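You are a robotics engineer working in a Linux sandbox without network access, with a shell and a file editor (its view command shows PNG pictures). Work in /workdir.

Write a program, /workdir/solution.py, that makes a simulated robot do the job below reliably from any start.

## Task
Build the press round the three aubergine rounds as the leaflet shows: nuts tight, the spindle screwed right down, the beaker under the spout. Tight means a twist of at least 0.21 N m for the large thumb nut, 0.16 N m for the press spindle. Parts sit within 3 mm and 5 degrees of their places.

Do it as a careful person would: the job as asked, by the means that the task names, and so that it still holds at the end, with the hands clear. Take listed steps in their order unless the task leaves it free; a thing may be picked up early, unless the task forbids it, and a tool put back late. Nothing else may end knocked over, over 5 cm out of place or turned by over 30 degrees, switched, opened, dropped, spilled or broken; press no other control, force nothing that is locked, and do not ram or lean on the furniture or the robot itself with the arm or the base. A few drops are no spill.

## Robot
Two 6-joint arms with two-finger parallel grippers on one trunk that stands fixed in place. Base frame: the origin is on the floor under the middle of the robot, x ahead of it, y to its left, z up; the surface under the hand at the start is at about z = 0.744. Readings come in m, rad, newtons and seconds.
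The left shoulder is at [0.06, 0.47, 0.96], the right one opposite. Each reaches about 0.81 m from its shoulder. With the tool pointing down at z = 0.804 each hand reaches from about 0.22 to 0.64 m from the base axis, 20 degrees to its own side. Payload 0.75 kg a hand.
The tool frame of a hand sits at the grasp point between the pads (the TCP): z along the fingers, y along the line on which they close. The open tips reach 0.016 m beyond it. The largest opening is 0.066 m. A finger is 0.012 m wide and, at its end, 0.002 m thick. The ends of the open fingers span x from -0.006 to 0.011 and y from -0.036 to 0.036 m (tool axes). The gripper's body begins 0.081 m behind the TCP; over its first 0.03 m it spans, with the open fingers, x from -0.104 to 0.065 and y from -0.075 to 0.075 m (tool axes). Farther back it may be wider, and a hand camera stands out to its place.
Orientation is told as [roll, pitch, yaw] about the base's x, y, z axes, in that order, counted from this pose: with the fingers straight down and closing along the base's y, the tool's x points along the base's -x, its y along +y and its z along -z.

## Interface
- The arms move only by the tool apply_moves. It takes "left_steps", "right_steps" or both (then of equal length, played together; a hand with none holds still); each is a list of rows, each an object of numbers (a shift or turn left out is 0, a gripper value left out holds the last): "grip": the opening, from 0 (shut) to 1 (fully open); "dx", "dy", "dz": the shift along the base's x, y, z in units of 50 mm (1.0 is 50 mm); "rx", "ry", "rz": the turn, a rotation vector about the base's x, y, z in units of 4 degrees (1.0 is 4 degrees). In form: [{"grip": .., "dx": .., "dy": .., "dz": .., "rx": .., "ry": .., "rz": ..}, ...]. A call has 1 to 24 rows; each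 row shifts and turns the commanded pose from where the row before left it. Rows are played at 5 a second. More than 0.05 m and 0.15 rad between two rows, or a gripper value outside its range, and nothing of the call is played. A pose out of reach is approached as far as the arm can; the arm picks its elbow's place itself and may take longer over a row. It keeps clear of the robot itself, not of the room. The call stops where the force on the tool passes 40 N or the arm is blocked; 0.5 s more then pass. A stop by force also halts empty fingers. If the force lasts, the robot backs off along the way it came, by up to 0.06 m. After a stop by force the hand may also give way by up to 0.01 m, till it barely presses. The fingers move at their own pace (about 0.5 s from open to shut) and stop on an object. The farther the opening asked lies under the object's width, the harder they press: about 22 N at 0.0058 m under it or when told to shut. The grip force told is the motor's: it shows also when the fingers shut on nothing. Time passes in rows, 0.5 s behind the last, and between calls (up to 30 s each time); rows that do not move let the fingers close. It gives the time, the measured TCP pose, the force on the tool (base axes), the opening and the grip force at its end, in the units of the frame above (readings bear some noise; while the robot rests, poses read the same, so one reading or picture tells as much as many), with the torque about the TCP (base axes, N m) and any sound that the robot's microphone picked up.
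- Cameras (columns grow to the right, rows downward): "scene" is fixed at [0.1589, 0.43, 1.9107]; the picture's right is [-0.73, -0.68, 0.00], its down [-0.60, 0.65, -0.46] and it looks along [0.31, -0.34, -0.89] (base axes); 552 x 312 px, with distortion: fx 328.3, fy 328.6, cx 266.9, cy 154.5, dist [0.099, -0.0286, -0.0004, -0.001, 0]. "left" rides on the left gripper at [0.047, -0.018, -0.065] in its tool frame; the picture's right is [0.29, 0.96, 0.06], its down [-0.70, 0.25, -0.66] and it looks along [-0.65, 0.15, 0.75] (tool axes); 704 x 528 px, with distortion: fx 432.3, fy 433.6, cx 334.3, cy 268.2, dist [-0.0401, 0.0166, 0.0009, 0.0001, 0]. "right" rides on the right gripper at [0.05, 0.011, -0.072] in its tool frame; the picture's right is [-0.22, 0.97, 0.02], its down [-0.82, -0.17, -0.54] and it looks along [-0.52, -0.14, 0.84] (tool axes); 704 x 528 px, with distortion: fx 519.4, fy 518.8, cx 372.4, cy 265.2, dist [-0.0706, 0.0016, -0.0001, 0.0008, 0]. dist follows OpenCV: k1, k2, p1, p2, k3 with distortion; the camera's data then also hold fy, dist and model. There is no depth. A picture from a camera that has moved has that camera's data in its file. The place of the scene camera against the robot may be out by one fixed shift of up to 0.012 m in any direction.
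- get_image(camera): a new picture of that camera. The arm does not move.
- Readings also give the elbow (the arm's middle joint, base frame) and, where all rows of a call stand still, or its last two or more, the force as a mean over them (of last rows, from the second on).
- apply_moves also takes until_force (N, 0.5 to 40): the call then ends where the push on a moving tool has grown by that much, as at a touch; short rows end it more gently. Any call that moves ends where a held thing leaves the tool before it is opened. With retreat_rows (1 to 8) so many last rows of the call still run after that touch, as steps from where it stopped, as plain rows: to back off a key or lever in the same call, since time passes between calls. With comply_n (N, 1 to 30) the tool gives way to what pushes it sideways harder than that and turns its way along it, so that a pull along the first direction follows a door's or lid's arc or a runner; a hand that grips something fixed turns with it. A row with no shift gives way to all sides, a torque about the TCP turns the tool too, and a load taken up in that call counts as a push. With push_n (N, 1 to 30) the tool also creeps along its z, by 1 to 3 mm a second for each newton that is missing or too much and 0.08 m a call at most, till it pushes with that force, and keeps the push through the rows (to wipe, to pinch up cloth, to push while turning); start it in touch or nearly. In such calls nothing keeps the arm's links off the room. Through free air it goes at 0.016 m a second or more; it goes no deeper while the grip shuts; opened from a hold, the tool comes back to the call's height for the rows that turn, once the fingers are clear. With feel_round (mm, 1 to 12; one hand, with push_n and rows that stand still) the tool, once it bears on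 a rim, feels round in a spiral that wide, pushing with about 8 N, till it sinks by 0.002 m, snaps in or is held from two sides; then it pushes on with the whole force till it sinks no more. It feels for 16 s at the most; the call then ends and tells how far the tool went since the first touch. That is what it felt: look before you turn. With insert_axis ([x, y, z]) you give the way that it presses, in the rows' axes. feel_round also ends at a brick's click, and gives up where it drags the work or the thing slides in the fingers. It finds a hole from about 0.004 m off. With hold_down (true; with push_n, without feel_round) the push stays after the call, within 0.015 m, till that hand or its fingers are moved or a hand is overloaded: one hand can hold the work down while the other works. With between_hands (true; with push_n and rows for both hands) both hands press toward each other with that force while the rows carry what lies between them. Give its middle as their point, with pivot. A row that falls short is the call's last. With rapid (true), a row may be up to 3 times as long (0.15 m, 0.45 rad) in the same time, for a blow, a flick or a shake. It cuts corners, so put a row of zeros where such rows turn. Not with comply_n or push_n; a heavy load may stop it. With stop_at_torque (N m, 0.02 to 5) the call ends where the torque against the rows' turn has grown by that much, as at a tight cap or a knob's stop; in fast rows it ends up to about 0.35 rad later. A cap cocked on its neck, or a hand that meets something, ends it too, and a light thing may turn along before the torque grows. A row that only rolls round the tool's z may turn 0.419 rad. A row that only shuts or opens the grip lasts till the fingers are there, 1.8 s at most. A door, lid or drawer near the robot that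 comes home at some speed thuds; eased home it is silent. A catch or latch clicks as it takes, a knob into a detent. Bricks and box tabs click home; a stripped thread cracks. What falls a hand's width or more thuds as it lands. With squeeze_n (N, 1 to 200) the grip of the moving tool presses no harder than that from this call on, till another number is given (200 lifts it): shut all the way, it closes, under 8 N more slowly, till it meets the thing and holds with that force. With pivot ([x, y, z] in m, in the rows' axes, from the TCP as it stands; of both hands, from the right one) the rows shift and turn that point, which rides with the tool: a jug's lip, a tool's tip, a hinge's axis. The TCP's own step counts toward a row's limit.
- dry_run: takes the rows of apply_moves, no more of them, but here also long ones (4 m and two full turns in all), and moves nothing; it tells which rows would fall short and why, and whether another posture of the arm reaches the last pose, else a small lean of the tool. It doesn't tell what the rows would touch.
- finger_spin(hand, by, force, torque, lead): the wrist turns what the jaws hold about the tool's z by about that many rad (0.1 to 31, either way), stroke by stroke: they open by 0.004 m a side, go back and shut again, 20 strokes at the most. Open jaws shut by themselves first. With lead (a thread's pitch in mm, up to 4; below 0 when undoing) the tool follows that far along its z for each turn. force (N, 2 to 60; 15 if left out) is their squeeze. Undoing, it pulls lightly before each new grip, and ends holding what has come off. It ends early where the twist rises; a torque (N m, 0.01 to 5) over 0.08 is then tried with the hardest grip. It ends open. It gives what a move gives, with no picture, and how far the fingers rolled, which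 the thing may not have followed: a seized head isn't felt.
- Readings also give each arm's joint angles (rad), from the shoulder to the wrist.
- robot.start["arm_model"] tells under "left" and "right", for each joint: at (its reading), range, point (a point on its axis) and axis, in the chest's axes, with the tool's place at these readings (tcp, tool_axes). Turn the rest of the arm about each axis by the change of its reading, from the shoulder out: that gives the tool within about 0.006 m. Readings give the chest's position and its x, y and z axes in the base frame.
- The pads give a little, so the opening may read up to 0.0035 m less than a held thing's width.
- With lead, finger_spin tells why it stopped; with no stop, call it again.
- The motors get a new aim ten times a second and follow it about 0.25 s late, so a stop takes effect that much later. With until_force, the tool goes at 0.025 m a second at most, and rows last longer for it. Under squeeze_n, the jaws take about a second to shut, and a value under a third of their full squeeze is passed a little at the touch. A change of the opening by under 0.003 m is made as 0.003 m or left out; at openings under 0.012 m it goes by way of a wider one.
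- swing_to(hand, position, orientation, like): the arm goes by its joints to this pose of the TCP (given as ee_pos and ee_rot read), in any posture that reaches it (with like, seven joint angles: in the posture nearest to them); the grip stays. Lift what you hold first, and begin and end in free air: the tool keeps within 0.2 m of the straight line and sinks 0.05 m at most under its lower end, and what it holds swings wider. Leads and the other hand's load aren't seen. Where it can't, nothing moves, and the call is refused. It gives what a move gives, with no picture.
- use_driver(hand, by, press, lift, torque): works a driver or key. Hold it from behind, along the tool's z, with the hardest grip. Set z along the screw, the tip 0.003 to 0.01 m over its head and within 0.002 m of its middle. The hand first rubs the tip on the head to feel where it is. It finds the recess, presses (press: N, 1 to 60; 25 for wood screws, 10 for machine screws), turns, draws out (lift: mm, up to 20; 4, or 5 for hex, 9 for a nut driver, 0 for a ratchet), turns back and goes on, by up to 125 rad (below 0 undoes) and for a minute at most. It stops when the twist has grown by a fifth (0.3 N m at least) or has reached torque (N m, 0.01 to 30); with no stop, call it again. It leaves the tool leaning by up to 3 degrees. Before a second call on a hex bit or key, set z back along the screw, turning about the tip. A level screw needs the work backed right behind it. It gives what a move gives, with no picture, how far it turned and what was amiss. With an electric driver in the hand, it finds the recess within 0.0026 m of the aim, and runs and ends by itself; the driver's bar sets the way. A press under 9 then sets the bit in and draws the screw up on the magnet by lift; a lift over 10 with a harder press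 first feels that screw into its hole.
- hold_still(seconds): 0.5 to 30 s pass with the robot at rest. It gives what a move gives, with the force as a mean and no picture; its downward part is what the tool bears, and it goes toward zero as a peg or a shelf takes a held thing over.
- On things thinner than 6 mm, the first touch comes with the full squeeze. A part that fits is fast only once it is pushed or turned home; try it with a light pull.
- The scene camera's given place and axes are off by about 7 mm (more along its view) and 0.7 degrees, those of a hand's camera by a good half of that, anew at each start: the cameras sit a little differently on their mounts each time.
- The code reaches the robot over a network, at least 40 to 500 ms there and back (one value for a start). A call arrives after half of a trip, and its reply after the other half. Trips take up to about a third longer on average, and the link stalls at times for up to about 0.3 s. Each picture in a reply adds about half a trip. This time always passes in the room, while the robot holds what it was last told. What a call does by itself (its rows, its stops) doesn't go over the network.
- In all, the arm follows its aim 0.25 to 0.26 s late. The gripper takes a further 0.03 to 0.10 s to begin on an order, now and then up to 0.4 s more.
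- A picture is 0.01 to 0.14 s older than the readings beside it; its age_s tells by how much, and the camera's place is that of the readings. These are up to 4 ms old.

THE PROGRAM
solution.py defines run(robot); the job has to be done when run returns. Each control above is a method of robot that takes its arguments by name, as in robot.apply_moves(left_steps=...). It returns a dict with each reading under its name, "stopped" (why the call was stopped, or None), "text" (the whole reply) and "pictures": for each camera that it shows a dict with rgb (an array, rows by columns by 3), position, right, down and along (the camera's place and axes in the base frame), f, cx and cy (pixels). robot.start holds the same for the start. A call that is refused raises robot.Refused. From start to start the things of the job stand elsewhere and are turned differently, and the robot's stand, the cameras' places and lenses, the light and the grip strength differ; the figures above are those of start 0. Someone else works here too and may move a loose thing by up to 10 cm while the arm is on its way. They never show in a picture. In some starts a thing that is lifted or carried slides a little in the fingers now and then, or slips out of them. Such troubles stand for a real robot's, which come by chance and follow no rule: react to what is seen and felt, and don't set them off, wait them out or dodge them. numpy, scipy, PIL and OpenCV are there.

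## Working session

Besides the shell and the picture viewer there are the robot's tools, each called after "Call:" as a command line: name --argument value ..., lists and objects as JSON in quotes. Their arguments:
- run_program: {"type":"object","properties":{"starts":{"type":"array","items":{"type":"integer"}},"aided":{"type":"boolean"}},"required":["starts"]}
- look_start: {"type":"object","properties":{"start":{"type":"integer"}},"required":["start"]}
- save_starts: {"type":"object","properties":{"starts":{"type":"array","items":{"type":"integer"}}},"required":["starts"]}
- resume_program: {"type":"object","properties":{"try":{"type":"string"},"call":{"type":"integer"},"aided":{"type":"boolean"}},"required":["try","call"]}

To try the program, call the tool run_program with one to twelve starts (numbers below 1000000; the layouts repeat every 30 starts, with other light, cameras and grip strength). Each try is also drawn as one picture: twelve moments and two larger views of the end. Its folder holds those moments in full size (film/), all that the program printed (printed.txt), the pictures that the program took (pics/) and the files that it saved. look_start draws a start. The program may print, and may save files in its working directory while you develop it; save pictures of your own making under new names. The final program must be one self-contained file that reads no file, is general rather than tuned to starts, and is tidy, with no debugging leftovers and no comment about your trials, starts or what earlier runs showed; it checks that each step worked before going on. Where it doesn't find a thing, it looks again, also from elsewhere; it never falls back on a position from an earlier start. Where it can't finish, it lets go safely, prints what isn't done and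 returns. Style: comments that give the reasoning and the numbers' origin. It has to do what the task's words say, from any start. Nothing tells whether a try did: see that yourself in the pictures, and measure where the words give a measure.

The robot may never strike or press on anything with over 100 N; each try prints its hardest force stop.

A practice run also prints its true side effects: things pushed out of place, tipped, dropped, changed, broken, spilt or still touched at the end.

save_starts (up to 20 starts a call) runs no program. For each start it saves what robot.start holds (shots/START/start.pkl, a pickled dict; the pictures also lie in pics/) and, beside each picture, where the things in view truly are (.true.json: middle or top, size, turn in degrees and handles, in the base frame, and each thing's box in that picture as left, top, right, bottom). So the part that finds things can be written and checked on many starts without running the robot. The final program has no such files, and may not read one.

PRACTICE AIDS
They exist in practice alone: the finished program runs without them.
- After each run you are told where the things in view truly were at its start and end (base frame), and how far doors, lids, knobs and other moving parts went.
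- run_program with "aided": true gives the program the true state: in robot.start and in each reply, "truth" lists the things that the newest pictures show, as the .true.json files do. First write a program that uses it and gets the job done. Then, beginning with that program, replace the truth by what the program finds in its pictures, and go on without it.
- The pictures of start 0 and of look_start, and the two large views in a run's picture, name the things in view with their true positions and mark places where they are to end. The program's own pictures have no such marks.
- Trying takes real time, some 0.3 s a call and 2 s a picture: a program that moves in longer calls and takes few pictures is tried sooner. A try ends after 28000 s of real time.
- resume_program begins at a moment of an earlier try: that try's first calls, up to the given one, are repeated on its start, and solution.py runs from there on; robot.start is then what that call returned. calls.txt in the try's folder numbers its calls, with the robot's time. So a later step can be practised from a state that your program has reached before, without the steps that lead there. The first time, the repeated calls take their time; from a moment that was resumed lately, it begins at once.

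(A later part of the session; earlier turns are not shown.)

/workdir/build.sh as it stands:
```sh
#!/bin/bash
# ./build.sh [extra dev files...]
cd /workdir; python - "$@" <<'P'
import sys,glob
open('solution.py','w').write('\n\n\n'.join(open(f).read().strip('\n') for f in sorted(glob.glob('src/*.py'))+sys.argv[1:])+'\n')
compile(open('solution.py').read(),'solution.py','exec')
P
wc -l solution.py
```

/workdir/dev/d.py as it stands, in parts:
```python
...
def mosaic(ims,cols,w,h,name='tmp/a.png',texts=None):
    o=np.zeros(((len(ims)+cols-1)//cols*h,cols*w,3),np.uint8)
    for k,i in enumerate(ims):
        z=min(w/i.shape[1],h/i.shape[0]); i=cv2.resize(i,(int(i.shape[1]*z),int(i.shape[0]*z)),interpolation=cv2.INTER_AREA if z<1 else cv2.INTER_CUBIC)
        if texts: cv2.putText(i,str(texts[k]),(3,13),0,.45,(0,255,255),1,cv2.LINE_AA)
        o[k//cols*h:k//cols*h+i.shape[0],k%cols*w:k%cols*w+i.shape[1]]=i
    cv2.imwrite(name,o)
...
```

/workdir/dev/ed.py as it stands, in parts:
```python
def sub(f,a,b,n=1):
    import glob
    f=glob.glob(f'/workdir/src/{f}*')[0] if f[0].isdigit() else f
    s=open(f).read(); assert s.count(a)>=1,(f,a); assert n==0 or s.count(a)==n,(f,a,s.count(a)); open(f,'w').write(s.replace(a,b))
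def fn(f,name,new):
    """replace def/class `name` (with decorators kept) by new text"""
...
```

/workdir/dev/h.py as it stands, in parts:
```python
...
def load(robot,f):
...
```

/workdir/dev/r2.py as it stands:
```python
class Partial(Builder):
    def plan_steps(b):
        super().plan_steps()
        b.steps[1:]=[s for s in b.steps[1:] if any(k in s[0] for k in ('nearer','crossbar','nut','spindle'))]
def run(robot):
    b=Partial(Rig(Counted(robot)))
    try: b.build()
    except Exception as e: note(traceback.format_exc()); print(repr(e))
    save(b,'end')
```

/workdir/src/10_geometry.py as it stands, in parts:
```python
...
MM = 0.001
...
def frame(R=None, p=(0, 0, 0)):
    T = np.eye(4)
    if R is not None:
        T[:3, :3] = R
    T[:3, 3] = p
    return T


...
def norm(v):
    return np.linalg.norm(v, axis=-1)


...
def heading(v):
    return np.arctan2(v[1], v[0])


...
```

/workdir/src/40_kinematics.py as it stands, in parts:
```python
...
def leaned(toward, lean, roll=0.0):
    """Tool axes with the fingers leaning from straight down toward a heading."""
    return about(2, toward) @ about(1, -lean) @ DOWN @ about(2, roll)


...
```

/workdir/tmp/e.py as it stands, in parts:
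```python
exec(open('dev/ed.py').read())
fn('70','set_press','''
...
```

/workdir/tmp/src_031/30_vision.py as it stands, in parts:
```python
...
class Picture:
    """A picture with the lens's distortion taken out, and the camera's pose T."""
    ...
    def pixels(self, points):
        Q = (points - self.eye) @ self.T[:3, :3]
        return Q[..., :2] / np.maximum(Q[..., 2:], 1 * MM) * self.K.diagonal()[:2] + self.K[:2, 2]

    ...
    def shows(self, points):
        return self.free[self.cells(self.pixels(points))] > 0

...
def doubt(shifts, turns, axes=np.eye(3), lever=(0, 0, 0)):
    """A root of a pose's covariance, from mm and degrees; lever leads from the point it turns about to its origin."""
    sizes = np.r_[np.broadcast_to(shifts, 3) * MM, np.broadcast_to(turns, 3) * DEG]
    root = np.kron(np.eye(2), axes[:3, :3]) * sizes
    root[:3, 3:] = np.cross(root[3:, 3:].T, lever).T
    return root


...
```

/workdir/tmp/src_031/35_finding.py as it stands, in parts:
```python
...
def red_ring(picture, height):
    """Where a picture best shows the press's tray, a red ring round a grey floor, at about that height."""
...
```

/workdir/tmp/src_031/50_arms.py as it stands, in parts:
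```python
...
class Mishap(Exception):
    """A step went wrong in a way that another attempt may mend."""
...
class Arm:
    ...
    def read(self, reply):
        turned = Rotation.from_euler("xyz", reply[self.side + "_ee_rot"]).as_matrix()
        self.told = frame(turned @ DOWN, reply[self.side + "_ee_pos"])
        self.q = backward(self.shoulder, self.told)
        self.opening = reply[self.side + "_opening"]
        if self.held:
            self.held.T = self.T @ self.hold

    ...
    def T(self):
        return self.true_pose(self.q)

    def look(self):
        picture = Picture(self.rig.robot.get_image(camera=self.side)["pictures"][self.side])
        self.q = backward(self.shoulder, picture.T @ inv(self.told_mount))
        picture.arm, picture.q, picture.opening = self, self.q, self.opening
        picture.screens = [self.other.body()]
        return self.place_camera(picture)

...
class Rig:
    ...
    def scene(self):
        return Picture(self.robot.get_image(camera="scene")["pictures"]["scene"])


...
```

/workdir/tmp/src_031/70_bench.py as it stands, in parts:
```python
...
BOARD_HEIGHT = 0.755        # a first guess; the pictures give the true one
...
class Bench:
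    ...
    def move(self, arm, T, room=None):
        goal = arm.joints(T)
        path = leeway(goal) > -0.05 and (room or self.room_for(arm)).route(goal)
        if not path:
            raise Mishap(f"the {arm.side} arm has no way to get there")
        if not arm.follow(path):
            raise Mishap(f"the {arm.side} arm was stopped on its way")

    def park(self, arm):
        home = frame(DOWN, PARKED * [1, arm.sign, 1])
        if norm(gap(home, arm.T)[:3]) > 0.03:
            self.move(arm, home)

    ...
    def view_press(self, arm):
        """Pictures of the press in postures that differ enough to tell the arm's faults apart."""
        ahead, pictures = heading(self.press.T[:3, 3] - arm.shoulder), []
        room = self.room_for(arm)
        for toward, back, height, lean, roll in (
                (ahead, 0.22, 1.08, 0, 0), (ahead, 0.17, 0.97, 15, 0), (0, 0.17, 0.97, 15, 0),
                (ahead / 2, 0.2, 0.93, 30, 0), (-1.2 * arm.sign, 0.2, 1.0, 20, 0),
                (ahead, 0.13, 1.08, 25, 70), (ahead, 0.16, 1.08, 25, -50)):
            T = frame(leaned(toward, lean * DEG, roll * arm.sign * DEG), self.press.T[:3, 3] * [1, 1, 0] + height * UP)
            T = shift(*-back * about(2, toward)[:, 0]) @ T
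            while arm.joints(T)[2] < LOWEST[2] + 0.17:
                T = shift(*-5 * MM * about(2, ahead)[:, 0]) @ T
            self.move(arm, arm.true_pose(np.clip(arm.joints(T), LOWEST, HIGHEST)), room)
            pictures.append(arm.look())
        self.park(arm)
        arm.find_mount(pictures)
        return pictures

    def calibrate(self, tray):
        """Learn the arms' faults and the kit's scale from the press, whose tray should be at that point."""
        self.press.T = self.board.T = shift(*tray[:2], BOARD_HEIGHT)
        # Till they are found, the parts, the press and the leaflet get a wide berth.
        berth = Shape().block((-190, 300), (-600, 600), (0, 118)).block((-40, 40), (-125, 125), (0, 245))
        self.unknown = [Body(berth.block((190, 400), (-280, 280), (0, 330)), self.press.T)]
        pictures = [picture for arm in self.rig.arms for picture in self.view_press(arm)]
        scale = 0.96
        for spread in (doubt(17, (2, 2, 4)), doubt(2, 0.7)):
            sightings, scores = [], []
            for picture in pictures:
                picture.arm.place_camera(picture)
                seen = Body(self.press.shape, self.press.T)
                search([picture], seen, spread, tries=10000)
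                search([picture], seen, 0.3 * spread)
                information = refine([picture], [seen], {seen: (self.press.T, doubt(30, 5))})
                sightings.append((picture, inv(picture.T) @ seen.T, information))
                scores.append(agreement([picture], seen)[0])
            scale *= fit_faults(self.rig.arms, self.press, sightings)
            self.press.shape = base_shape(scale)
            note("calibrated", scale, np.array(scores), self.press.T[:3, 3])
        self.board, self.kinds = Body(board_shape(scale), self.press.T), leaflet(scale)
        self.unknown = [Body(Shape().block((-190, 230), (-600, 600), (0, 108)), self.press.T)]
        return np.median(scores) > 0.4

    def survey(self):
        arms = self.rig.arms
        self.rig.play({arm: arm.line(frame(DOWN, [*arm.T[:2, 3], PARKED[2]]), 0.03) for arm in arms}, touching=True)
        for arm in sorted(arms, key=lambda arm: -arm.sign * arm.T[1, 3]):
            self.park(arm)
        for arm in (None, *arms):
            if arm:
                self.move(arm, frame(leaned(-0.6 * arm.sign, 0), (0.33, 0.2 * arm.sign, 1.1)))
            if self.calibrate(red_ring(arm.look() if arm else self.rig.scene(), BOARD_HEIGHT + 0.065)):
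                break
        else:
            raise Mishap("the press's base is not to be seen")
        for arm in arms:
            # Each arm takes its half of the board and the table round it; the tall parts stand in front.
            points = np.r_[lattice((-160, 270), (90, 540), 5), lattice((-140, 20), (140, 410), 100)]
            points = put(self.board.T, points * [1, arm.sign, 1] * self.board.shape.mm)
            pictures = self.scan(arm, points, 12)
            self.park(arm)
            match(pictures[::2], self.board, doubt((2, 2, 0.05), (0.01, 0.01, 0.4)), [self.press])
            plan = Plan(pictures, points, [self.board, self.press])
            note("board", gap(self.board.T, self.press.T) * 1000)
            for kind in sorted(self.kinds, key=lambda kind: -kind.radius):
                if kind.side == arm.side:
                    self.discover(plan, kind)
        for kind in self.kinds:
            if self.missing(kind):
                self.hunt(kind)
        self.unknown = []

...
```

```bash
cd /workdir && cat src/35_finding.py; ls runs/032_start26/pics | head; ls shots | wc -l; ls runs | wc -l; ls runs/*/pics/*scene.png | wc -l
```

```text
class Plan:
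    """Level edges as on a drawing from above, layer by layer: an edge in a layer shows there from every side."""
    CELL, LAYER, RIM = 2 * MM, 3 * MM, 60 * MM

    def __init__(self, pictures, points, known):
        for picture, body in itertools.product(pictures, known):
            Outline(picture, body, known).blot_out()
        Picture.edge_maps.fget.cache_clear()
        self.pictures, self.low = pictures, points.min(0)[:2] - self.RIM
        self.size = np.ceil((points.max(0)[:2] + self.RIM - self.low) / self.CELL).astype(int)
        self.layers = {}

    def layer(self, index):
        """Edges as complex numbers (how clear, and twice the direction), and how dark it is there."""
        if index not in self.layers:
            total, views = np.zeros((*self.size, 3), np.float32), np.full(self.size, 0.5, np.float32)
            fine = self.CELL / 2
            sheet = np.array([[0, fine, self.low[0] - fine / 2], [fine, 0, self.low[1] - fine / 2],
                              [0, 0, index * self.LAYER], [0, 0, 1]])
            x, y = (self.low[k] + self.CELL * np.arange(self.size[k], dtype=np.float32) for k in (0, 1))
            for picture in self.pictures:
                H = picture.K @ (inv(picture.T) @ sheet)[:3]
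                flat, free = (cv2.warpPerspective(image, H, 2 * self.size[::-1], flags=cv2.WARP_INVERSE_MAP | 1)
                              for image in (picture.smooth, picture.free))
                edges = doubled_slopes(flat)
                edges /= (cv2.magnitude(*cv2.split(edges)) + (4 * picture.grain) ** 2)[..., None]
                drop = (picture.eye[2] - index * self.LAYER) ** 2
                steep = drop / (drop + (x[:, None] - picture.eye[0]) ** 2 + (y - picture.eye[1]) ** 2)
                weight = np.float32(free[::2, ::2] * steep ** 2)
                dark = np.clip(2.2 - 2.5 * flat[::2, ::2].max(2) / picture.light, 0, 1)
                edges = cv2.resize(edges, self.size[::-1], interpolation=cv2.INTER_AREA)
                total += np.dstack([edges, dark]) * weight[..., None]
                views += weight
            a, b, dark = cv2.split(cv2.GaussianBlur(total / views[..., None], (0, 0), 0.6))
            self.layers[index] = a + np.complex64(1j) * b, cv2.blur(dark, (5, 5))
        return self.layers[index]

    def under(self, point):
        """The layer of a point of a part, and the slices that pair the part's places with the point's."""
        i, j, k = np.round(point / [self.CELL, self.CELL, self.LAYER]).astype(int)
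        rows, columns = self.size
        return (self.layer(k), np.s_[max(-i, 0):rows - i, max(-j, 0):columns - j],
                np.s_[max(i, 0):rows + i, max(j, 0):columns + j])

    def places(self, kind, rest, yaws, grounds):
        """The likeliest poses of a part that rests that way on one of the grounds, with their scores."""
        lying, eye = Shape().join(kind.shape, rest), np.array([1e-4, 1e-4, 10])
        points, tangents, weights = lying.edges(eye)
        seen = np.flatnonzero((weights > 0.25) & (abs(tangents[:, 2]) < 0.7) & ~lying.hides(points, eye, -1.2 * MM))
        seen = np.random.default_rng(0).permutation(seen)[:70]
        points, ways = points[seen], np.exp(2j * heading(tangents[seen].T))
        best, which = np.zeros(self.size, np.float32), np.zeros(self.size, int)
        poses = [shift(z=ground) @ turn(UP, yaw) for yaw in yaws for ground in grounds]
        for index, T in enumerate(poses):
            score = 1
            for group in crosswise(ways, 1):
                total = np.zeros(self.size, np.complex64)
                for point, way in zip(put(T, points[group]), np.complex64(ways[group] * np.exp(2j * heading(T[:, 0])))):
                    (edges, _), here, there = self.under(point)
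                    total[here] += edges[there] * way
                score = score * np.sqrt(np.maximum(total.real, 0) / max(group.sum(), 1))
            if kind.black is not None:
                (_, dark), here, there = self.under(put(T @ rest, kind.black))
                score[here] *= 0.3 + 1.7 * dark[there]
            which[score > best] = index
            best = np.maximum(best, score)
        peaks = np.argwhere(best == cv2.dilate(best, np.ones((9, 9))))
        peaks = peaks[np.argsort(-best[tuple(peaks.T)])[:60]]
        return [(best[i, j], shift(*self.low + self.CELL * np.array([i, j])) @ poses[which[i, j]] @ rest) for i, j in peaks]

    def guesses(self, kind, rests, grounds):
        """Scores and poses, best first. From above a part looks much alike end for end, so both ways round are kept."""
        step, found = min(15 * DEG, 3.5 * MM / kind.radius), []
        for rest in rests:
            for first in np.arange(0, kind.period(rest) or 1, np.pi):
                found += self.places(kind, rest, first + np.arange(0, min(kind.period(rest), np.pi) + 1e-9, step), grounds)
        return sorted(found, key=lambda pair: -pair[0])


def red_ring(picture, height):
    """Where a picture best shows the press's tray, a red ring round a grey floor, at about that height."""
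    cell = 3 * MM
    grid = np.moveaxis(np.mgrid[0.3:0.8:cell, -0.35:0.4:cell, height:height + 0.5], 0, -1)[:, :, 0]
    flat = cv2.remap(picture.smooth, np.float32(picture.pixels(grid)), None, cv2.INTER_LINEAR) + 8
    radius = norm(np.moveaxis(np.mgrid[-22:23, -22:23], 0, -1)) * cell
    ring, floor = abs(radius - 54 * MM) < 9 * MM, radius < 32 * MM
    redness = np.log(flat[..., 0] / flat[..., 1])
    # The least red quarter of the ring counts, so that a red bar doesn't pass for it.
    quarter = ring * np.outer(*[np.arange(45) < 23] * 2)
    quarters = [cv2.filter2D(redness, -1, np.rot90(quarter / quarter.sum(), k).copy()) for k in range(4)]
    score = np.min(quarters, 0) - 0.7 * cv2.filter2D(redness, -1, floor / floor.sum())
    return grid[np.unravel_index((score * picture.shows(grid)).argmax(), score.shape)]
000_left.json
000_left.png
000_right.json
000_right.png
000_scene.json
000_scene.png
005_scene.json
005_scene.png
008_left.json
008_left.png
35
107
208
```

```bash
cd /workdir && cat src/30_vision.py
```

```text
# ---------------------------------------------------------------- pictures

WAYS = 8                    # edges are sorted into so many directions
SPREADS = (7, 3, 1)         # px by which an edge may miss, from the rough search to the fine one
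UNSEEN = 0.2                # what an edge scores where the camera can't tell


def doubled_slopes(image):
    """The squared slope with its angle doubled, so that the colours add up whichever side is the brighter."""
    gx, gy = (cv2.Sobel(image, -1, *order, scale=1 / 8) for order in ((1, 0), (0, 1)))
    parts = [cv2.transform(part, np.ones((1, 3), np.float32)) for part in (gx * gx - gy * gy, 2 * gx * gy)]
    return cv2.GaussianBlur(cv2.merge(parts), (0, 0), 0.7)


class Picture:
    """A picture with the lens's distortion taken out, and the camera's pose T."""

    def __init__(self, data):
        rgb = np.asarray(data["rgb"], np.uint8)
        self.K = np.array([[data["f"], 0, data["cx"]], [0, data.get("fy", data["f"]), data["cy"]], [0, 0, 1]])
        lens = np.array(data.get("dist", np.zeros(5)), float)
        maps = cv2.initUndistortRectifyMap(self.K, lens, None, self.K, rgb.shape[1::-1], cv2.CV_32FC1)
        self.rgb = cv2.remap(rgb, *maps, cv2.INTER_CUBIC, borderMode=cv2.BORDER_REPLICATE)
        u, _, vt = np.linalg.svd(np.c_[data["right"], data["down"], data["along"]])
        self.T = frame(u @ vt, data["position"])
        self.screens = []       # what stood in the way when it was taken, and has moved since
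        self.cover(Shape(), self.T)

    @property
    def eye(self):
        return self.T[:3, 3]

    def pixels(self, points):
        Q = (points - self.eye) @ self.T[:3, :3]
        return Q[..., :2] / np.maximum(Q[..., 2:], 1 * MM) * self.K.diagonal()[:2] + self.K[:2, 2]

    def pixel_rates(self, points, origin):
        """How the points' pixels move as they are nudged about origin: n x 6 x 2."""
        moves = np.concatenate([np.broadcast_to(np.eye(3), (len(points), 3, 3)),
                                np.cross(np.eye(3), (points - origin)[:, None])], 1)
        return (self.pixels(points[:, None] + 1e-6 * moves) - self.pixels(points)[:, None]) / 1e-6

    def cells(self, pixels):
        rows, columns = self.free.shape
        return (np.clip(pixels[..., 1] + 0.5, 0, rows - 1).astype(np.int32),
                np.clip(pixels[..., 0] + 0.5, 0, columns - 1).astype(np.int32))

    def shows(self, points):
        return self.free[self.cells(self.pixels(points))] > 0

    def cover(self, shape, T):
        """Mark the picture's rim, and what the shape hides, as unusable."""
        self.free = np.pad(np.ones(np.subtract(self.rgb.shape[:2], 6), np.uint8), 3)
        for corners in shape.corners:
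            P = put(T, corners)
            P = np.concatenate([P + (P[:, None] - P) * k for k in np.linspace(0, 0.5, 6)]).reshape(-1, 3)
            hull = cv2.convexHull(np.clip(self.pixels(P), -9000, 9000).astype(np.int32))
            cv2.fillConvexPoly(self.free, hull, 0)
            cv2.polylines(self.free, [hull], True, 0, 9)

    @property
    @lru_cache(13)
    def smooth(self):
        return cv2.GaussianBlur(self.rgb.astype(np.float32), (0, 0), 0.7)

    @property
    @lru_cache(1)
    def slopes(self):
        """Size and direction of the colour's change at each pixel."""
        a, b = cv2.split(doubled_slopes(self.smooth))
        return np.sqrt(np.hypot(a, b)), np.arctan2(b, a) / 2

    @cached_property
    def grain(self):
        """The slope that noise alone gives: most of a picture is plain."""
        return max(0.5, float(np.percentile(self.slopes[0][::4, ::4], 40)))

    @cached_property
    def light(self):
        return float(np.median(self.rgb.max(2)[self.free > 0]))

    @property
    @lru_cache(13)
    def edge_maps(self):
        """For each spread and direction: how clear an edge there is near each pixel, of 255."""
        size, angle = self.slopes
        y, x = np.indices(size.shape, np.float32)
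        clear = 255 * self.free * size ** 2 / (size ** 2 + (3.5 * self.grain) ** 2)
        for way in (1, -1):
            clear *= size >= cv2.remap(size, x + way * np.cos(angle), y + way * np.sin(angle), cv2.INTER_LINEAR)
        at = clear > 40
        thin = np.zeros((WAYS, *size.shape), np.uint8)
        for k in range(WAYS):
            thin[k][at] = clear[at] * np.clip(2 - 1.7 * abs(wrap(angle[at] * WAYS / np.pi - k, WAYS)), 0, 1)
        maps = []
        for spread in SPREADS:
            disc = cv2.getStructuringElement(cv2.MORPH_ELLIPSE, (2 * spread + 1,) * 2)
            wide = np.array([cv2.GaussianBlur(cv2.dilate(m, disc), (0, 0), 0.2 + 0.45 * spread) for m in thin])
            # In clutter, edges run every way and prove little.
            clutter = (wide.sum(0, np.uint16) // (2 * WAYS)).astype(np.uint8)
            wide = np.where(self.free, wide - np.minimum(wide, clutter), np.uint8(255 * UNSEEN))
            maps.append(wide[:, ::2, ::2].copy() if spread > 1 else wide)
        return maps

    def nearest_edges(self, pixels, normals, reach):
        """For each pixel: how far along its normal the likeliest edge lies, and how clear it is."""
        steps = np.arange(-reach - 2, reach + 3)
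        line = (pixels[:, None] + normals[:, None] * steps[:, None]).astype(np.float32)
        along = np.float32(normals[:, None, ::-1] * [1, -1])
        colours = sum(cv2.remap(self.smooth, line + along * k, None, cv2.INTER_LINEAR) for k in (-2, 0, 2)) / 3
        slope = norm(colours[:, 2:] - colours[:, :-2]) / 2 / self.grain
        slope *= cv2.remap(self.free, line[:, 1:-1], None, cv2.INTER_NEAREST)
        a, b, c = slope[:, :-2], slope[:, 1:-1], slope[:, 2:]
        offsets = steps[2:-2] + np.clip((a - c) / (2 * a - 4 * b + 2 * c - 1e-6), -0.5, 0.5)
        clear = ((b > a) & (b >= c) & (a * c > 0) & (b > 2)) * b / (b + 6)
        best = np.arange(len(pixels)), (clear * np.exp(-(offsets / reach) ** 2)).argmax(1)
        return offsets[best], clear[best]


class Outline:
    """The edges of a body that a picture should show, if the body is where it is thought to be."""

    def __init__(self, picture, body, others=()):
        eye = put(inv(body.T), picture.eye)
        P, T, weight = body.shape.edges(eye)
        points = put(body.T, P)
        seen = np.flatnonzero((weight > 0) & picture.shows(points))
        lifted = P[seen] + unit(eye - P[seen]) * 2 * body.shape.rows[seen, 12:13]
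        seen = seen[~body.shape.hides(lifted, eye, -0.8 * MM)]
        for other in (*others, *picture.screens):
            if other is not body and len(seen):
                there = inv(other.T)
                seen = seen[~other.shape.hides(put(there, points[seen]), put(there, picture.eye), 0.3 * MM)]
        self.picture = picture
        self.points, self.weight = points[seen], weight[seen]
        self.share = self.weight.sum() / (weight.sum() + 1e-9)
        self.pixels = picture.pixels(self.points)
        self.along = picture.pixels(self.points + T[seen] @ body.T[:3, :3].T * body.shape.step * MM) - self.pixels
        self.normals = unit(self.along)[:, ::-1] * [1, -1]
        # Points that crowd within a few pixels tell the same thing.
        self.weight = self.weight * np.minimum(norm(self.along) / 4, 1)
        self.ways = np.round(heading(self.normals.T) * WAYS / np.pi).astype(int) % WAYS

    def clearness(self, pixels, level):
        rows, columns = (index >> int(SPREADS[level] > 1) for index in self.picture.cells(pixels))
        return self.picture.edge_maps[level][self.ways, rows, columns]

    def scores(self, pixels, level):
        return self.clearness(pixels, level) @ np.float32(self.weight) / 255

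    def blot_out(self):
        """Have the picture ignore these edges, so that they aren't taken for another thing's."""
        strokes = np.stack([self.pixels - self.along, self.pixels + self.along], 1)
        cv2.polylines(self.picture.free, np.round(strokes).astype(np.int32), False, 0, 5)

    def thin_out(self, most):
        keep = slice(None, None, len(self.points) // most + 1)
        self.points, self.weight = self.points[keep], self.weight[keep] * keep.step
        self.pixels, self.normals, self.ways = self.pixels[keep], self.normals[keep], self.ways[keep]
        return self


def doubt(shifts, turns, axes=np.eye(3), lever=(0, 0, 0)):
    """A root of a pose's covariance, from mm and degrees; lever leads from the point it turns about to its origin."""
    sizes = np.r_[np.broadcast_to(shifts, 3) * MM, np.broadcast_to(turns, 3) * DEG]
    root = np.kron(np.eye(2), axes[:3, :3]) * sizes
    root[:3, 3:] = np.cross(root[3:, 3:].T, lever).T
    return root


def either(a, b):
    """The doubt that two doubts add up to."""
    return np.linalg.cholesky(a @ a.T + b @ b.T)


def crosswise(ways, weights):
    """Edges, given by their doubled directions, in two groups: along their main direction, and across it.

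    Both have to show, or any straight line would pass for a long part.
    """
    along = (ways * np.conj((ways * weights).sum())).real > 0
    return along, ~along


def agreement(pictures, body, others=()):
    """How well the pictures show the body's edges (0 to 1), and from how many points that is judged."""
    sums, counts = np.zeros((2, 2))
    for picture in pictures:
        outline = Outline(picture, body, others)
        groups = np.array(crosswise(np.exp(2j * heading(outline.normals.T)), outline.weight)) * outline.weight
        sums += groups @ outline.clearness(outline.pixels, -1) / 255
        counts += groups.sum(1)
    return np.sqrt(np.prod((sums + 1.5 * UNSEEN) / (counts + 2))), counts.sum()


def search(pictures, body, spread, others=(), tries=1500):
    """Move the body to the pose within its doubt whose edges show best: many tries, of which the best breed."""
    outlines = [Outline(picture, body, others).thin_out(260) for picture in pictures]
    count = sum(o.weight.sum() for o in outlines)
    if count < 5:
        return
    rates = [np.einsum("nkp,kj->jnp", o.picture.pixel_rates(o.points, body.T[:3, 3]), spread).reshape(6, -1)
             for o in outlines]
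    stacked = np.hstack(rates)
    moved = 2 * stacked @ stacked.T / stacked.shape[1]
    random = np.random.default_rng(0)
    x = random.normal(size=(tries, 6))
    for level, px in ((0, 4), (0, 3), (1, 2), (1, 1.3), (1, 0.8), (2, 0.5), (2, 0.3)):
        score = sum(o.scores(np.float32(x @ J).reshape(len(x), -1, 2) + np.float32(o.pixels), level)
                    for o, J in zip(outlines, rates)) / count
        best = x[np.argsort(0.004 * (x * x).sum(1) - score)[:tries // 40]]
        step = np.linalg.cholesky(np.linalg.inv(3 * moved / px ** 2 + 6 * np.eye(6)))
        x = np.r_[best, np.repeat(best, 12, 0) + random.normal(size=(12 * len(best), 6)) @ step.T]
    body.T = nudged(body.T, spread @ best[0])


def refine(pictures, bodies, priors, others=(), reaches=(5, 4, 3, 2, 2)):
    """Fit edges by least squares. priors maps each picture or body that may move to (pose, doubt).

    Returns the information that the pictures gave, six rows for each of them.
    """
    slot = {mover: slice(6 * i, 6 * i + 6) for i, mover in enumerate(priors)}
    size = 6 * len(slot)
    for reach in reaches:
        J, offsets, weights = np.zeros((0, size)), np.zeros(0), np.zeros(0)
        for picture, body in itertools.product(pictures, bodies):
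            outline = Outline(picture, body, [*bodies, *others])
            if len(outline.points):
                offset, clear = picture.nearest_edges(outline.pixels, outline.normals, reach)
                rows = np.zeros((len(offset), size))
                for mover, sign in ((body, 1), (picture, -1)):
                    if mover in slot:
                        rates = picture.pixel_rates(outline.points, mover.T[:3, 3])
                        rows[:, slot[mover]] = sign * np.einsum("nkp,np->nk", rates, outline.normals)
                J, offsets, weights = np.r_[J, rows], np.r_[offsets, offset], np.r_[weights, clear * outline.weight]
        stiff, pull = np.zeros((size, size)), np.zeros(size)
        for mover, (T, spread) in priors.items():
            at = slot[mover]
            stiff[at, at] = np.linalg.inv(spread @ spread.T)
            pull[at] = stiff[at, at] @ gap(T, mover.T)
        x = np.zeros(size)
        for tolerance in (0.6 * reach, 0.45 * reach, 0.45 * reach):
            trust = weights / (1 + ((offsets - J @ x) / tolerance) ** 2) ** 2
            information = J.T @ (J * trust[:, None])
            x = np.linalg.solve(information + stiff, J.T @ (trust * offsets) + pull)
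        for mover in priors:
            mover.T = nudged(mover.T, x[slot[mover]])
    return information


def match(pictures, body, spread, others=(), tries=1500):
    """Find the body's pose within its doubt. Tells how well it then shows."""
    before = body.T
    search(pictures, body, spread, others, tries)
    refine(pictures, [body], {body: (before, spread)}, others, (3, 3, 2, 2))
    return agreement(pictures, body, others)[0]
```

```bash
cd /workdir && cat runs/032_start26/pics/005_scene.json | tr -d '\n ' | cut -c1-600; echo; ls shots; ls shots/26 shots/26/pics; python - <<'P'
import json,glob,numpy as np
for s in range(30):
    seen={}
    for f in glob.glob(f'shots/{s}/pics/*.true.json')+glob.glob(f'shots/{s}/*.true.json'):
        d=json.load(open(f))
        for t in (d if isinstance(d,list) else d.get('things',[])):
            if 'base' in t['name']: seen=t
    print(s,seen)
P
```

```text
{"position":[0.0518,1.1331,1.6382],"right":[-0.9067,-0.4217,0.0],"down":[-0.2449,0.5267,-0.814],"along":[0.3432,-0.7381,-0.5809],"f":412.0,"cx":279.7,"cy":157.8,"fy":412.1,"dist":[0.0838,0.0003,-0.0002,-0.0006,0],"model":"radial","age_s":0.118}

0
1
10
1003
11
12
13
14
15
16
17
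18
19
2
20
21
22
23
24
25
26
27
28
29
3
30
33
39
4
5
6
60
7
8
9
shots/26:
pics
start.pkl

shots/26/pics:
000_left.json
000_left.png
000_left.true.json
000_right.json
000_right.png
000_right.true.json
000_scene.json
000_scene.png
000_scene.true.json
0 {}
1 {}
2 {}
3 {}
4 {}
5 {}
6 {}
7 {}
8 {}
9 {}
10 {}
11 {}
12 {}
13 {}
14 {}
15 {}
16 {}
17 {}
18 {}
19 {}
20 {}
21 {}
22 {}
23 {}
24 {}
25 {}
26 {}
27 {}
28 {}
29 {}
```

```bash
cd /workdir && cat > dev/rr.py <<'E'
exec(open('/workdir/dev/d.py').read())
def sp(f):
    d=json.load(open(f[:-4]+'.json')); d['rgb']=cv2.imread(f)[...,::-1]; return Picture(d)
fs=sorted(glob.glob('runs/*/pics/00[1-9]_scene.png'))
ims=[];tx=[]
for f in fs:
    p=sp(f); r=red_ring(p,BOARD_HEIGHT+.065)
    s=int(f.split('start')[1].split('/')[0])
    tx.append((s%30,s,f.split('/')[1][:3],r[:2].round(3).tolist()))
for t in sorted(tx): print(t)
p=sp('runs/032_start26/pics/005_scene.png')
cell=1.5*MM
grid = np.moveaxis(np.mgrid[0.3:0.9:cell, -0.35:0.4:cell, .82:1.3], 0, -1)[:, :, 0]
flat = cv2.remap(p.rgb, np.float32(p.pixels(grid)), None, cv2.INTER_CUBIC)
mosaic([p.rgb[...,::-1],flat[::-1,::-1,::-1]],2,700,500)
E
python dev/rr.py | tr '\n' ' '
```

```text
(0, 0, '011', [0.549, 0.028]) (0, 0, '014', [0.549, 0.028]) (0, 0, '015', [0.549, 0.028]) (0, 0, '019', [0.549, 0.028]) (0, 0, '020', [0.549, 0.028]) (0, 0, '030', [0.549, 0.028]) (0, 0, '031', [0.549, 0.028]) (0, 30, '025', [0.561, 0.028]) (1, 1, '030', [0.522, -0.005]) (1, 1, '031', [0.522, -0.005]) (1, 31, '025', [0.525, -0.011]) (2, 2, '006', [0.57, 0.049]) (2, 2, '008', [0.57, 0.046]) (2, 2, '011', [0.57, 0.049]) (2, 2, '012', [0.57, 0.046]) (2, 2, '030', [0.57, 0.046]) (2, 2, '031', [0.57, 0.046]) (2, 32, '025', [0.564, 0.061]) (3, 3, '006', [0.534, 0.07]) (3, 3, '014', [0.534, 0.07]) (3, 3,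 '019', [0.534, 0.07]) (3, 3, '020', [0.534, 0.07]) (3, 3, '030', [0.534, 0.07]) (3, 3, '031', [0.534, 0.07]) (3, 33, '025', [0.534, 0.094]) (4, 4, '032', [0.519, -0.086]) (4, 34, '025', [0.537, -0.089]) (5, 5, '028', [0.516, 0.088]) (5, 5, '030', [0.516, 0.088]) (5, 5, '031', [0.516, 0.088]) (5, 35, '025', [0.543, 0.076]) (6, 6, '014', [0.543, 0.007]) (6, 6, '019', [0.543, 0.007]) (6, 6, '024', [0.543, 0.007]) (7, 7, '030', [0.531, -0.038]) (7, 7, '031', [0.531, -0.038]) (7, 7, '032', [0.531, -0.038]) (7, 37, '025', [0.519, -0.023]) (8, 8, '024', [0.564, 0.001]) (9, 9, '006', [0.57, 0.031]) (9, 9, '014', [0.57, 0.031]) (9, 9, '019', [0.57, 0.031]) (9, 9, '024', [0.57, 0.031]) (10, 10, '014', [0.6, 0.007]) (10, 10, '019', [0.6, 0.007]) (10, 40, '025', [0.555, -0.005]) (11, 11, '024', [0.561, 0.049]) (11, 11, '028', [0.561, 0.049]) (11, 11, '029', [0.561, 0.049]) (11, 11, '032', [0.561, 0.049]) (12, 12, '028', [0.543, 0.043]) (12, 42, '026', [0.528, 0.052]) (13, 13, '014', [0.549, -0.041]) (13, 13, '019', [0.549, -0.041]) (13, 13, '028', [0.549, -0.041]) (13, 13, '029', [0.549, -0.041]) (13, 43, '026', [0.54, -0.044]) (14, 14, '014', [0.57, 0.139]) (14, 14, '019', [0.57, 0.139]) (14, 44, '026', [0.561, 0.103]) (15, 45, '026', [0.543, 0.061]) (16, 16, '028', [0.561, 0.109]) (16, 16, '032', [0.561, 0.109]) (16, 46, '026', [0.54, 0.112]) (17, 17, '028', [0.546, 0.019]) (17, 17, '032', [0.546, 0.019]) (17, 47, '026', [0.531, 0.04]) (18, 48, '026', [0.555, 0.121]) (19, 19, '024', [0.534, 0.043]) (19, 19, '032', [0.534, 0.043]) (20, 50, '026', [0.528, 0.112]) (21, 21, '028', [0.531, 0.01]) (21, 21, '029', [0.531, 0.01]) (21, 21, '030', [0.531, 0.01]) (21, 21, '031', [0.531, 0.01]) (21, 21, '032', [0.531, 0.01]) (21, 51, '027', [0.543, 0.013]) (22, 22, '014', [0.492, 0.181]) (22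, 22, '019', [0.492, 0.181]) (22, 22, '020', [0.492, 0.181]) (22, 22, '030', [0.492, 0.181]) (22, 22, '031', [0.492, 0.181]) (22, 52, '027', [0.516, 0.175]) (23, 53, '027', [0.528, 0.028]) (24, 54, '027', [0.552, 0.079]) (25, 25, '024', [0.573, -0.005]) (26, 26, '032', [0.798, -0.065]) (26, 56, '027', [0.558, 0.034]) (27, 57, '027', [0.549, 0.037]) (28, 28, '028', [0.54, 0.013]) (28, 28, '029', [0.54, 0.013]) (28, 28, '032', [0.54, 0.013]) (28, 58, '027', [0.534, 0.04]) (29, 59, '027', [0.501, 0.151]) 
```

View /workdir/tmp/a.png

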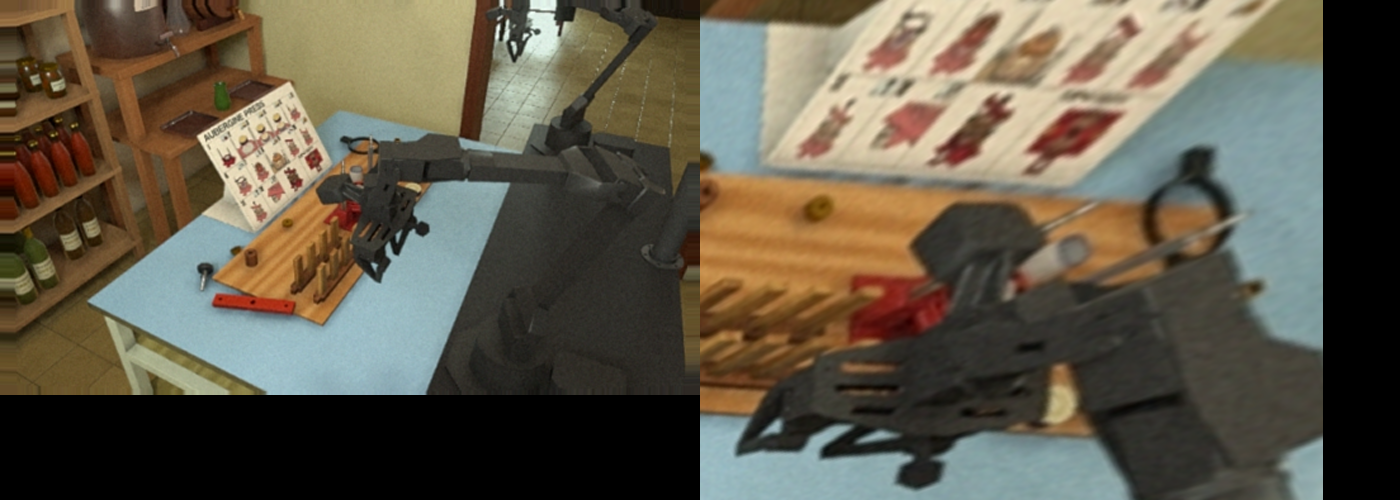

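```bash
cd /workdir && cat > dev/rr.py <<'E'
exec(open('/workdir/dev/d.py').read())
def sp(f):
    d=json.load(open(f[:-4]+'.json')); d['rgb']=cv2.imread(f)[...,::-1]; return Picture(d)
def ring(picture,height=.82):
    cell = 3 * MM
    grid = np.moveaxis(np.mgrid[0.3:0.9:cell, -0.35:0.4:cell, height:height + 0.5], 0, -1)[:, :, 0]
    flat = cv2.remap(picture.smooth, np.float32(picture.pixels(grid)), None, cv2.INTER_LINEAR) + 8
    radius = norm(np.moveaxis(np.mgrid[-22:23, -22:23], 0, -1)) * cell
    ring, floor = abs(radius - 54 * MM) < 9 * MM, radius < 32 * MM
    redness = np.log(flat[..., 0] / flat[..., 1])
    quarter = ring * np.outer(*[np.arange(45) < 23] * 2)
    quarters = [cv2.filter2D(redness, -1, np.rot90(quarter / quarter.sum(), k).copy()) for k in range(4)]
    score = (np.min(quarters, 0) - float(sys.argv[1]) * cv2.filter2D(redness, -1, floor / floor.sum()))*picture.shows(grid)
    k=np.unravel_index(score.argmax(), score.shape); s2=score*(norm(grid-grid[k])>.06); k2=np.unravel_index(s2.argmax(), score.shape)
    return grid[k][:2],score[k],grid[k2][:2],s2[k2]
fs={}
for f in sorted(glob.glob('runs/*/pics/00[0-9]_scene.png')): fs[int(f.split('start')[1].split('/')[0]),'000_' not in f]=f
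for f in glob.glob('shots/*/pics/000_scene.png'): fs[int(f.split('/')[1]),False]=f
R=[(k,*ring(sp(f)),sp(f).eye) for k,f in fs.items()]
R.sort(key=lambda r:r[2])
np.set_printoptions(precision=2)
for r in R[:14]: print(*r)
print(len(R),np.sort([r[2] for r in R])[::6]); print(np.sort([r[4] for r in R])[::-1][:20])
E
python dev/rr.py 0.7; python dev/rr.py 1.0
```

```text
(26, True) [0.69 0.14] 0.15931664 [0.71 0.2 ] 0.15724805 [0.05 1.13 1.64]
(59, False) [ 0.42 -0.07] 0.16875961 [0.42 0.03] 0.1667615 [0.05 0.54 1.68]
(14, False) [ 0.48 -0.14] 0.23537967 [0.9  0.32] 0.23159614 [ 0.27 -0.49  1.65]
(22, False) [ 0.44 -0.19] 0.24665175 [0.49 0.01] 0.22388826 [ 0.09 -0.46  1.61]
(19, False) [0.54 0.03] 0.24842097 [ 0.76 -0.03] 0.18188405 [ 0.03 -0.69  1.94]
(35, False) [0.53 0.05] 0.33659387 [0.55 0.23] 0.3049893 [0.22 0.38 1.86]
(26, False) [0.54 0.06] 0.35786045 [ 0.6  -0.03] 0.18711267 [0.05 1.13 1.64]
(32, False) [0.56 0.05] 0.378218 [0.55 0.11] 0.2259753 [0.09 0.23 2.11]
(21, False) [0.54 0.01] 0.41770366 [0.48 0.06] 0.3915925 [0.24 0.33 1.82]
(3, False) [0.53 0.07] 0.4202005 [0.54 0.4 ] 0.19930191 [ 0.21 -1.    1.65]
(3, True) [0.53 0.07] 0.4233343 [0.55 0.4 ] 0.19511534 [ 0.21 -1.    1.65]
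(34, False) [ 0.54 -0.09] 0.43181273 [ 0.54 -0.01] 0.19204502 [0.29 0.17 1.79]
(17, True) [0.55 0.02] 0.45525458 [0.7  0.11] 0.13001537 [0.22 0.77 1.5 ]
(17, False) [0.55 0.02] 0.45914984 [ 0.52 -0.09] 0.15881863 [0.22 0.77 1.5 ]
104 [0.16 0.36 0.46 0.57 0.62 0.63 0.68 0.75 0.79 0.8  0.81 0.83 0.87 0.94 0.97 1.   1.05 1.12]
[0.39 0.32 0.32 0.31 0.31 0.31 0.3  0.29 0.27 0.27 0.26 0.26 0.25 0.25 0.25 0.25 0.25 0.24 0.24 0.24]
(26, True) [ 0.69 -0.06] 0.1414234 [0.71 0.2 ] 0.1368322 [0.05 1.13 1.64]
(59, False) [0.3 0.2] 0.1563868 [0.42 0.03] 0.13838047 [0.05 0.54 1.68]
(19, False) [0.54 0.03] 0.20203044 [0.4 0.4] 0.17603628 [ 0.03 -0.69  1.94]
(14, False) [ 0.55 -0.35] 0.24633533 [ 0.68 -0.35] 0.20271948 [ 0.27 -0.49  1.65]
(22, False) [0.65 0.4 ] 0.27023143 [0.3  0.23] 0.23857549 [ 0.09 -0.46  1.61]
(35, False) [0.53 0.05] 0.2892397 [0.55 0.23] 0.17610079 [0.22 0.38 1.86]
(26, False) [0.54 0.06] 0.32052773 [0.69 0.03] 0.14766046 [0.05 1.13 1.64]
(32, False) [0.56 0.05] 0.35247824 [0.55 0.11] 0.19430132 [0.09 0.23 2.11]
(21, False) [0.54 0.01] 0.35624105 [0.48 0.06] 0.34141695 [0.24 0.33 1.82]
(3, False) [0.53 0.07] 0.3890101 [0.54 0.4 ] 0.20893863 [ 0.21 -1.    1.65]
(3, True) [0.53 0.07] 0.3918653 [0.55 0.4 ] 0.20278277 [ 0.21 -1.    1.65]
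(17, True) [0.55 0.02] 0.41692895 [0.7  0.11] 0.1072648 [0.22 0.77 1.5 ]
(17, False) [0.55 0.02] 0.4212307 [ 0.5  -0.35] 0.1453698 [0.22 0.77 1.5 ]
(34, False) [ 0.54 -0.09] 0.43213424 [ 0.54 -0.01] 0.19352542 [0.29 0.17 1.79]
104 [0.14 0.32 0.42 0.51 0.59 0.63 0.67 0.72 0.77 0.78 0.79 0.81 0.86 0.9  0.94 0.97 1.02 1.07]
[0.37 0.35 0.35 0.34 0.34 0.31 0.3  0.29 0.29 0.29 0.29 0.28 0.28 0.27 0.25 0.25 0.25 0.25 0.25 0.25]
```

```bash
cd /workdir && cat dev/ed.py; python - <<'P'
exec(open('dev/ed.py').read())
sub('35','''at about that height."""
    cell''','''at about that height, if it does."""
    cell''')
sub('35','Where a picture best shows the press','Where a picture shows the press')
sub('35','''    score = np.min(quarters, 0) - 0.7 * cv2.filter2D(redness, -1, floor / floor.sum())
    return grid[np.unravel_index((score * picture.shows(grid)).argmax(), score.shape)]''','''    score = (np.min(quarters, 0) - 0.7 * cv2.filter2D(redness, -1, floor / floor.sum())) * picture.shows(grid)
    # In plain view the tray scores 0.4 to 1.1; wood and the leaflet's drawings reach 0.3.
    return grid[np.unravel_index(score.argmax(), score.shape)] if score.max() > 0.42 else None''')
sub('70','''        for arm in (None, *arms):
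            if arm:
                self.move(arm, frame(leaned(-0.6 * arm.sign, 0), (0.33, 0.2 * arm.sign, 1.1)))
            if self.calibrate(red_ring(arm.look() if arm else self.rig.scene(), BOARD_HEIGHT + 0.065)):
                break
        else:
            raise Mishap("the press's base is not to be seen")
''','''        trays = (red_ring(picture, BOARD_HEIGHT + 0.065) for picture in self.overviews())
        if not any(tray is not None and self.calibrate(tray) for tray in trays):
            raise Mishap("the press's base is not to be seen")
''')
sub('70','''    def survey(self):''','''    def overviews(self):
        """Pictures of the table's middle: the scene camera's, then, as an arm may be in its way, the hands' own."""
        yield self.rig.scene()
        for y, arm in itertools.product((0.2, 0.1), self.rig.arms):
            arm.faults = np.zeros(18)
            self.move(arm, frame(leaned(-3 * y * arm.sign, 0), (0.33, y * arm.sign, 1.1)))
            picture = arm.look()
            self.park(arm)
            yield picture

    def survey(self):''')
sub('70','''        pictures = [picture for arm in self.rig.arms for picture in self.view_press(arm)]
''','''        pictures = [picture for arm in self.rig.arms for picture in self.view_press(arm)]
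''')
sub('70','''        ahead, pictures = heading(self.press.T[:3, 3] - arm.shoulder), []
''','''        ahead, pictures, arm.faults = heading(self.press.T[:3, 3] - arm.shoulder), [], np.zeros(18)
''')
P
cat > tmp/t.py <<'E'
import sys; sys.argv=['',.7]
exec(open('dev/rr.py').read().split('fs={}')[0])
for f in sorted(glob.glob('runs/032_start26/pics/*_left.png'))[:18]: 
    p=sp(f); print(f,p.eye,*ring(p))
E
python tmp/t.py
```

```text
def sub(f,a,b,n=1):
    import glob
    f=glob.glob(f'/workdir/src/{f}*')[0] if f[0].isdigit() else f
    s=open(f).read(); assert s.count(a)>=1,(f,a); assert n==0 or s.count(a)==n,(f,a,s.count(a)); open(f,'w').write(s.replace(a,b))
def fn(f,name,new):
    """replace def/class `name` (with decorators kept) by new text"""
    import glob,re
    f=glob.glob(f'/workdir/src/{f}*')[0] if f[0].isdigit() else f
    L=open(f).read().split('\n'); idx=[i for i,l in enumerate(L) if re.match(rf'\s*(def|class) {name}\b',l)]; assert len(idx)==1,(name,idx)
    i=idx[0]; ind=len(L[i])-len(L[i].lstrip()); j=i+1
    while j<len(L) and (not L[j].strip() or len(L[j])-len(L[j].lstrip())>ind): j+=1
    while not L[j-1].strip(): j-=1
    new=new.strip('\n')
    if not new:
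        while j<len(L) and not L[j].strip(): j+=1
    open(f,'w').write('\n'.join(L[:i]+([new] if new else [])+L[j:]))
runs/032_start26/pics/000_left.png [0.2786 0.134  1.132 ] [0.597 0.064] 1.0034704 [0.807 0.004] 0.2800827
runs/032_start26/pics/008_left.png [0.4151 0.2019 1.1471] [0.576 0.064] 0.93024576 [0.786 0.016] 0.1830374
runs/032_start26/pics/010_left.png [0.4936 0.146  1.0229] [ 0.9  -0.11] 0.20047715 [ 0.759 -0.005] 0.18680912
runs/032_start26/pics/013_left.png [0.4093 0.039  1.0238] [0.573 0.043] 1.0121583 [ 0.786 -0.017] 0.2806158
runs/032_start26/pics/015_left.png [0.4828 0.0495 0.9623] [ 0.762 -0.032] 0.2896192 [0.696 0.067] 0.17457765
runs/032_start26/pics/025_left.png [0.4124 0.2029 1.1506] [0.645 0.139] 1.0194312 [0.741 0.109] 0.25127846
runs/032_start26/pics/027_left.png [0.4929 0.1452 1.0247] [0.639 0.112] 0.47223827 [0.717 0.088] 0.24963161
runs/032_start26/pics/030_left.png [0.4086 0.0397 1.0197] [0.651 0.118] 0.94405013 [0.735 0.073] 0.22541736
runs/032_start26/pics/032_left.png [0.4813 0.0507 0.9637] [ 0.705 -0.023] 0.18143816 [0.648 0.1  ] 0.18013686
runs/032_start26/pics/035_left.png [0.5616 0.2749 1.0449] [0.705 0.049] 0.177733 [0.636 0.115] 0.1762083
runs/032_start26/pics/037_left.png [0.5237 0.1839 1.1321] [ 0.639 -0.062] 0.19878143 [ 0.723 -0.053] 0.17788464
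runs/032_start26/pics/041_left.png [0.4744 0.1188 1.1311] [0.735 0.091] 0.24143139 [ 0.9   -0.086] 0.19702
runs/032_start26/pics/070_left.png [0.3004 0.2328 1.1634] [0.666 0.145] 0.9740404 [0.756 0.112] 0.2381114
runs/032_start26/pics/072_left.png [0.4337 0.2703 1.1429] [0.639 0.139] 0.9157579 [0.747 0.124] 0.21544242
runs/032_start26/pics/074_left.png [0.4655 0.2545 1.0194] [0.639 0.121] 0.35611212 [0.741 0.022] 0.1640063
runs/032_start26/pics/077_left.png [0.4413 0.1376 1.0196] [0.645 0.121] 0.8442765 [0.732 0.076] 0.20682478
runs/032_start26/pics/079_left.png [0.4041 0.2053 0.9641] [0.627 0.079] 0.18664066 [0.777 0.04 ] 0.17957452
runs/032_start26/pics/081_left.png [0.5593 0.3963 1.043 ] [0.621 0.16 ] 0.4459871 [0.714 0.208] 0.14649683
```

```bash
cd /workdir && python - <<'P'
exec(open('dev/ed.py').read())
sub('35','''    return grid[np.unravel_index(score.argmax(), score.shape)] if score.max() > 0.42 else None''','''    return grid[score >= max(score.max(), 0.42)]''')
sub('35','at about that height, if it does."""','at about that height: one point or none."""')
fn('70','overviews','''    def overview(self, arm):
        """A picture of the table's middle from a safe height."""
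        arm.faults = np.zeros(18)
        self.move(arm, frame(leaned(-0.6 * arm.sign, 0), (0.33, 0.2 * arm.sign, 1.1)))
        picture = arm.look()
        self.park(arm)
        return picture''')
sub('70','''        ahead, pictures, arm.faults = heading(self.press.T[:3, 3] - arm.shoulder), [], np.zeros(18)
''','''        ahead, pictures = heading(self.press.T[:3, 3] - arm.shoulder), []
''')
sub('70','''        trays = (red_ring(picture, BOARD_HEIGHT + 0.065) for picture in self.overviews())
        if not any(tray is not None and self.calibrate(tray) for tray in trays):
            raise''','''        # An arm may hide the press from the scene camera; then the hands look for it.
        for pictures in ([self.rig.scene()], map(self.overview, arms)):
            trays = [tray for picture in pictures for tray in red_ring(picture, BOARD_HEIGHT + 0.065)]
            if trays and self.calibrate(np.mean(trays, 0)):
                break
        else:
            raise''')
sub('70','for spread in (doubt(17, (2, 2, 4)), doubt(2, 0.7)):','for spread in (doubt(17, (2, 2, 4)), doubt(4, 1), doubt(2, 0.7)):')
P
./build.sh dev/h.py dev/r2.py
```

```text
2359 solution.py
```

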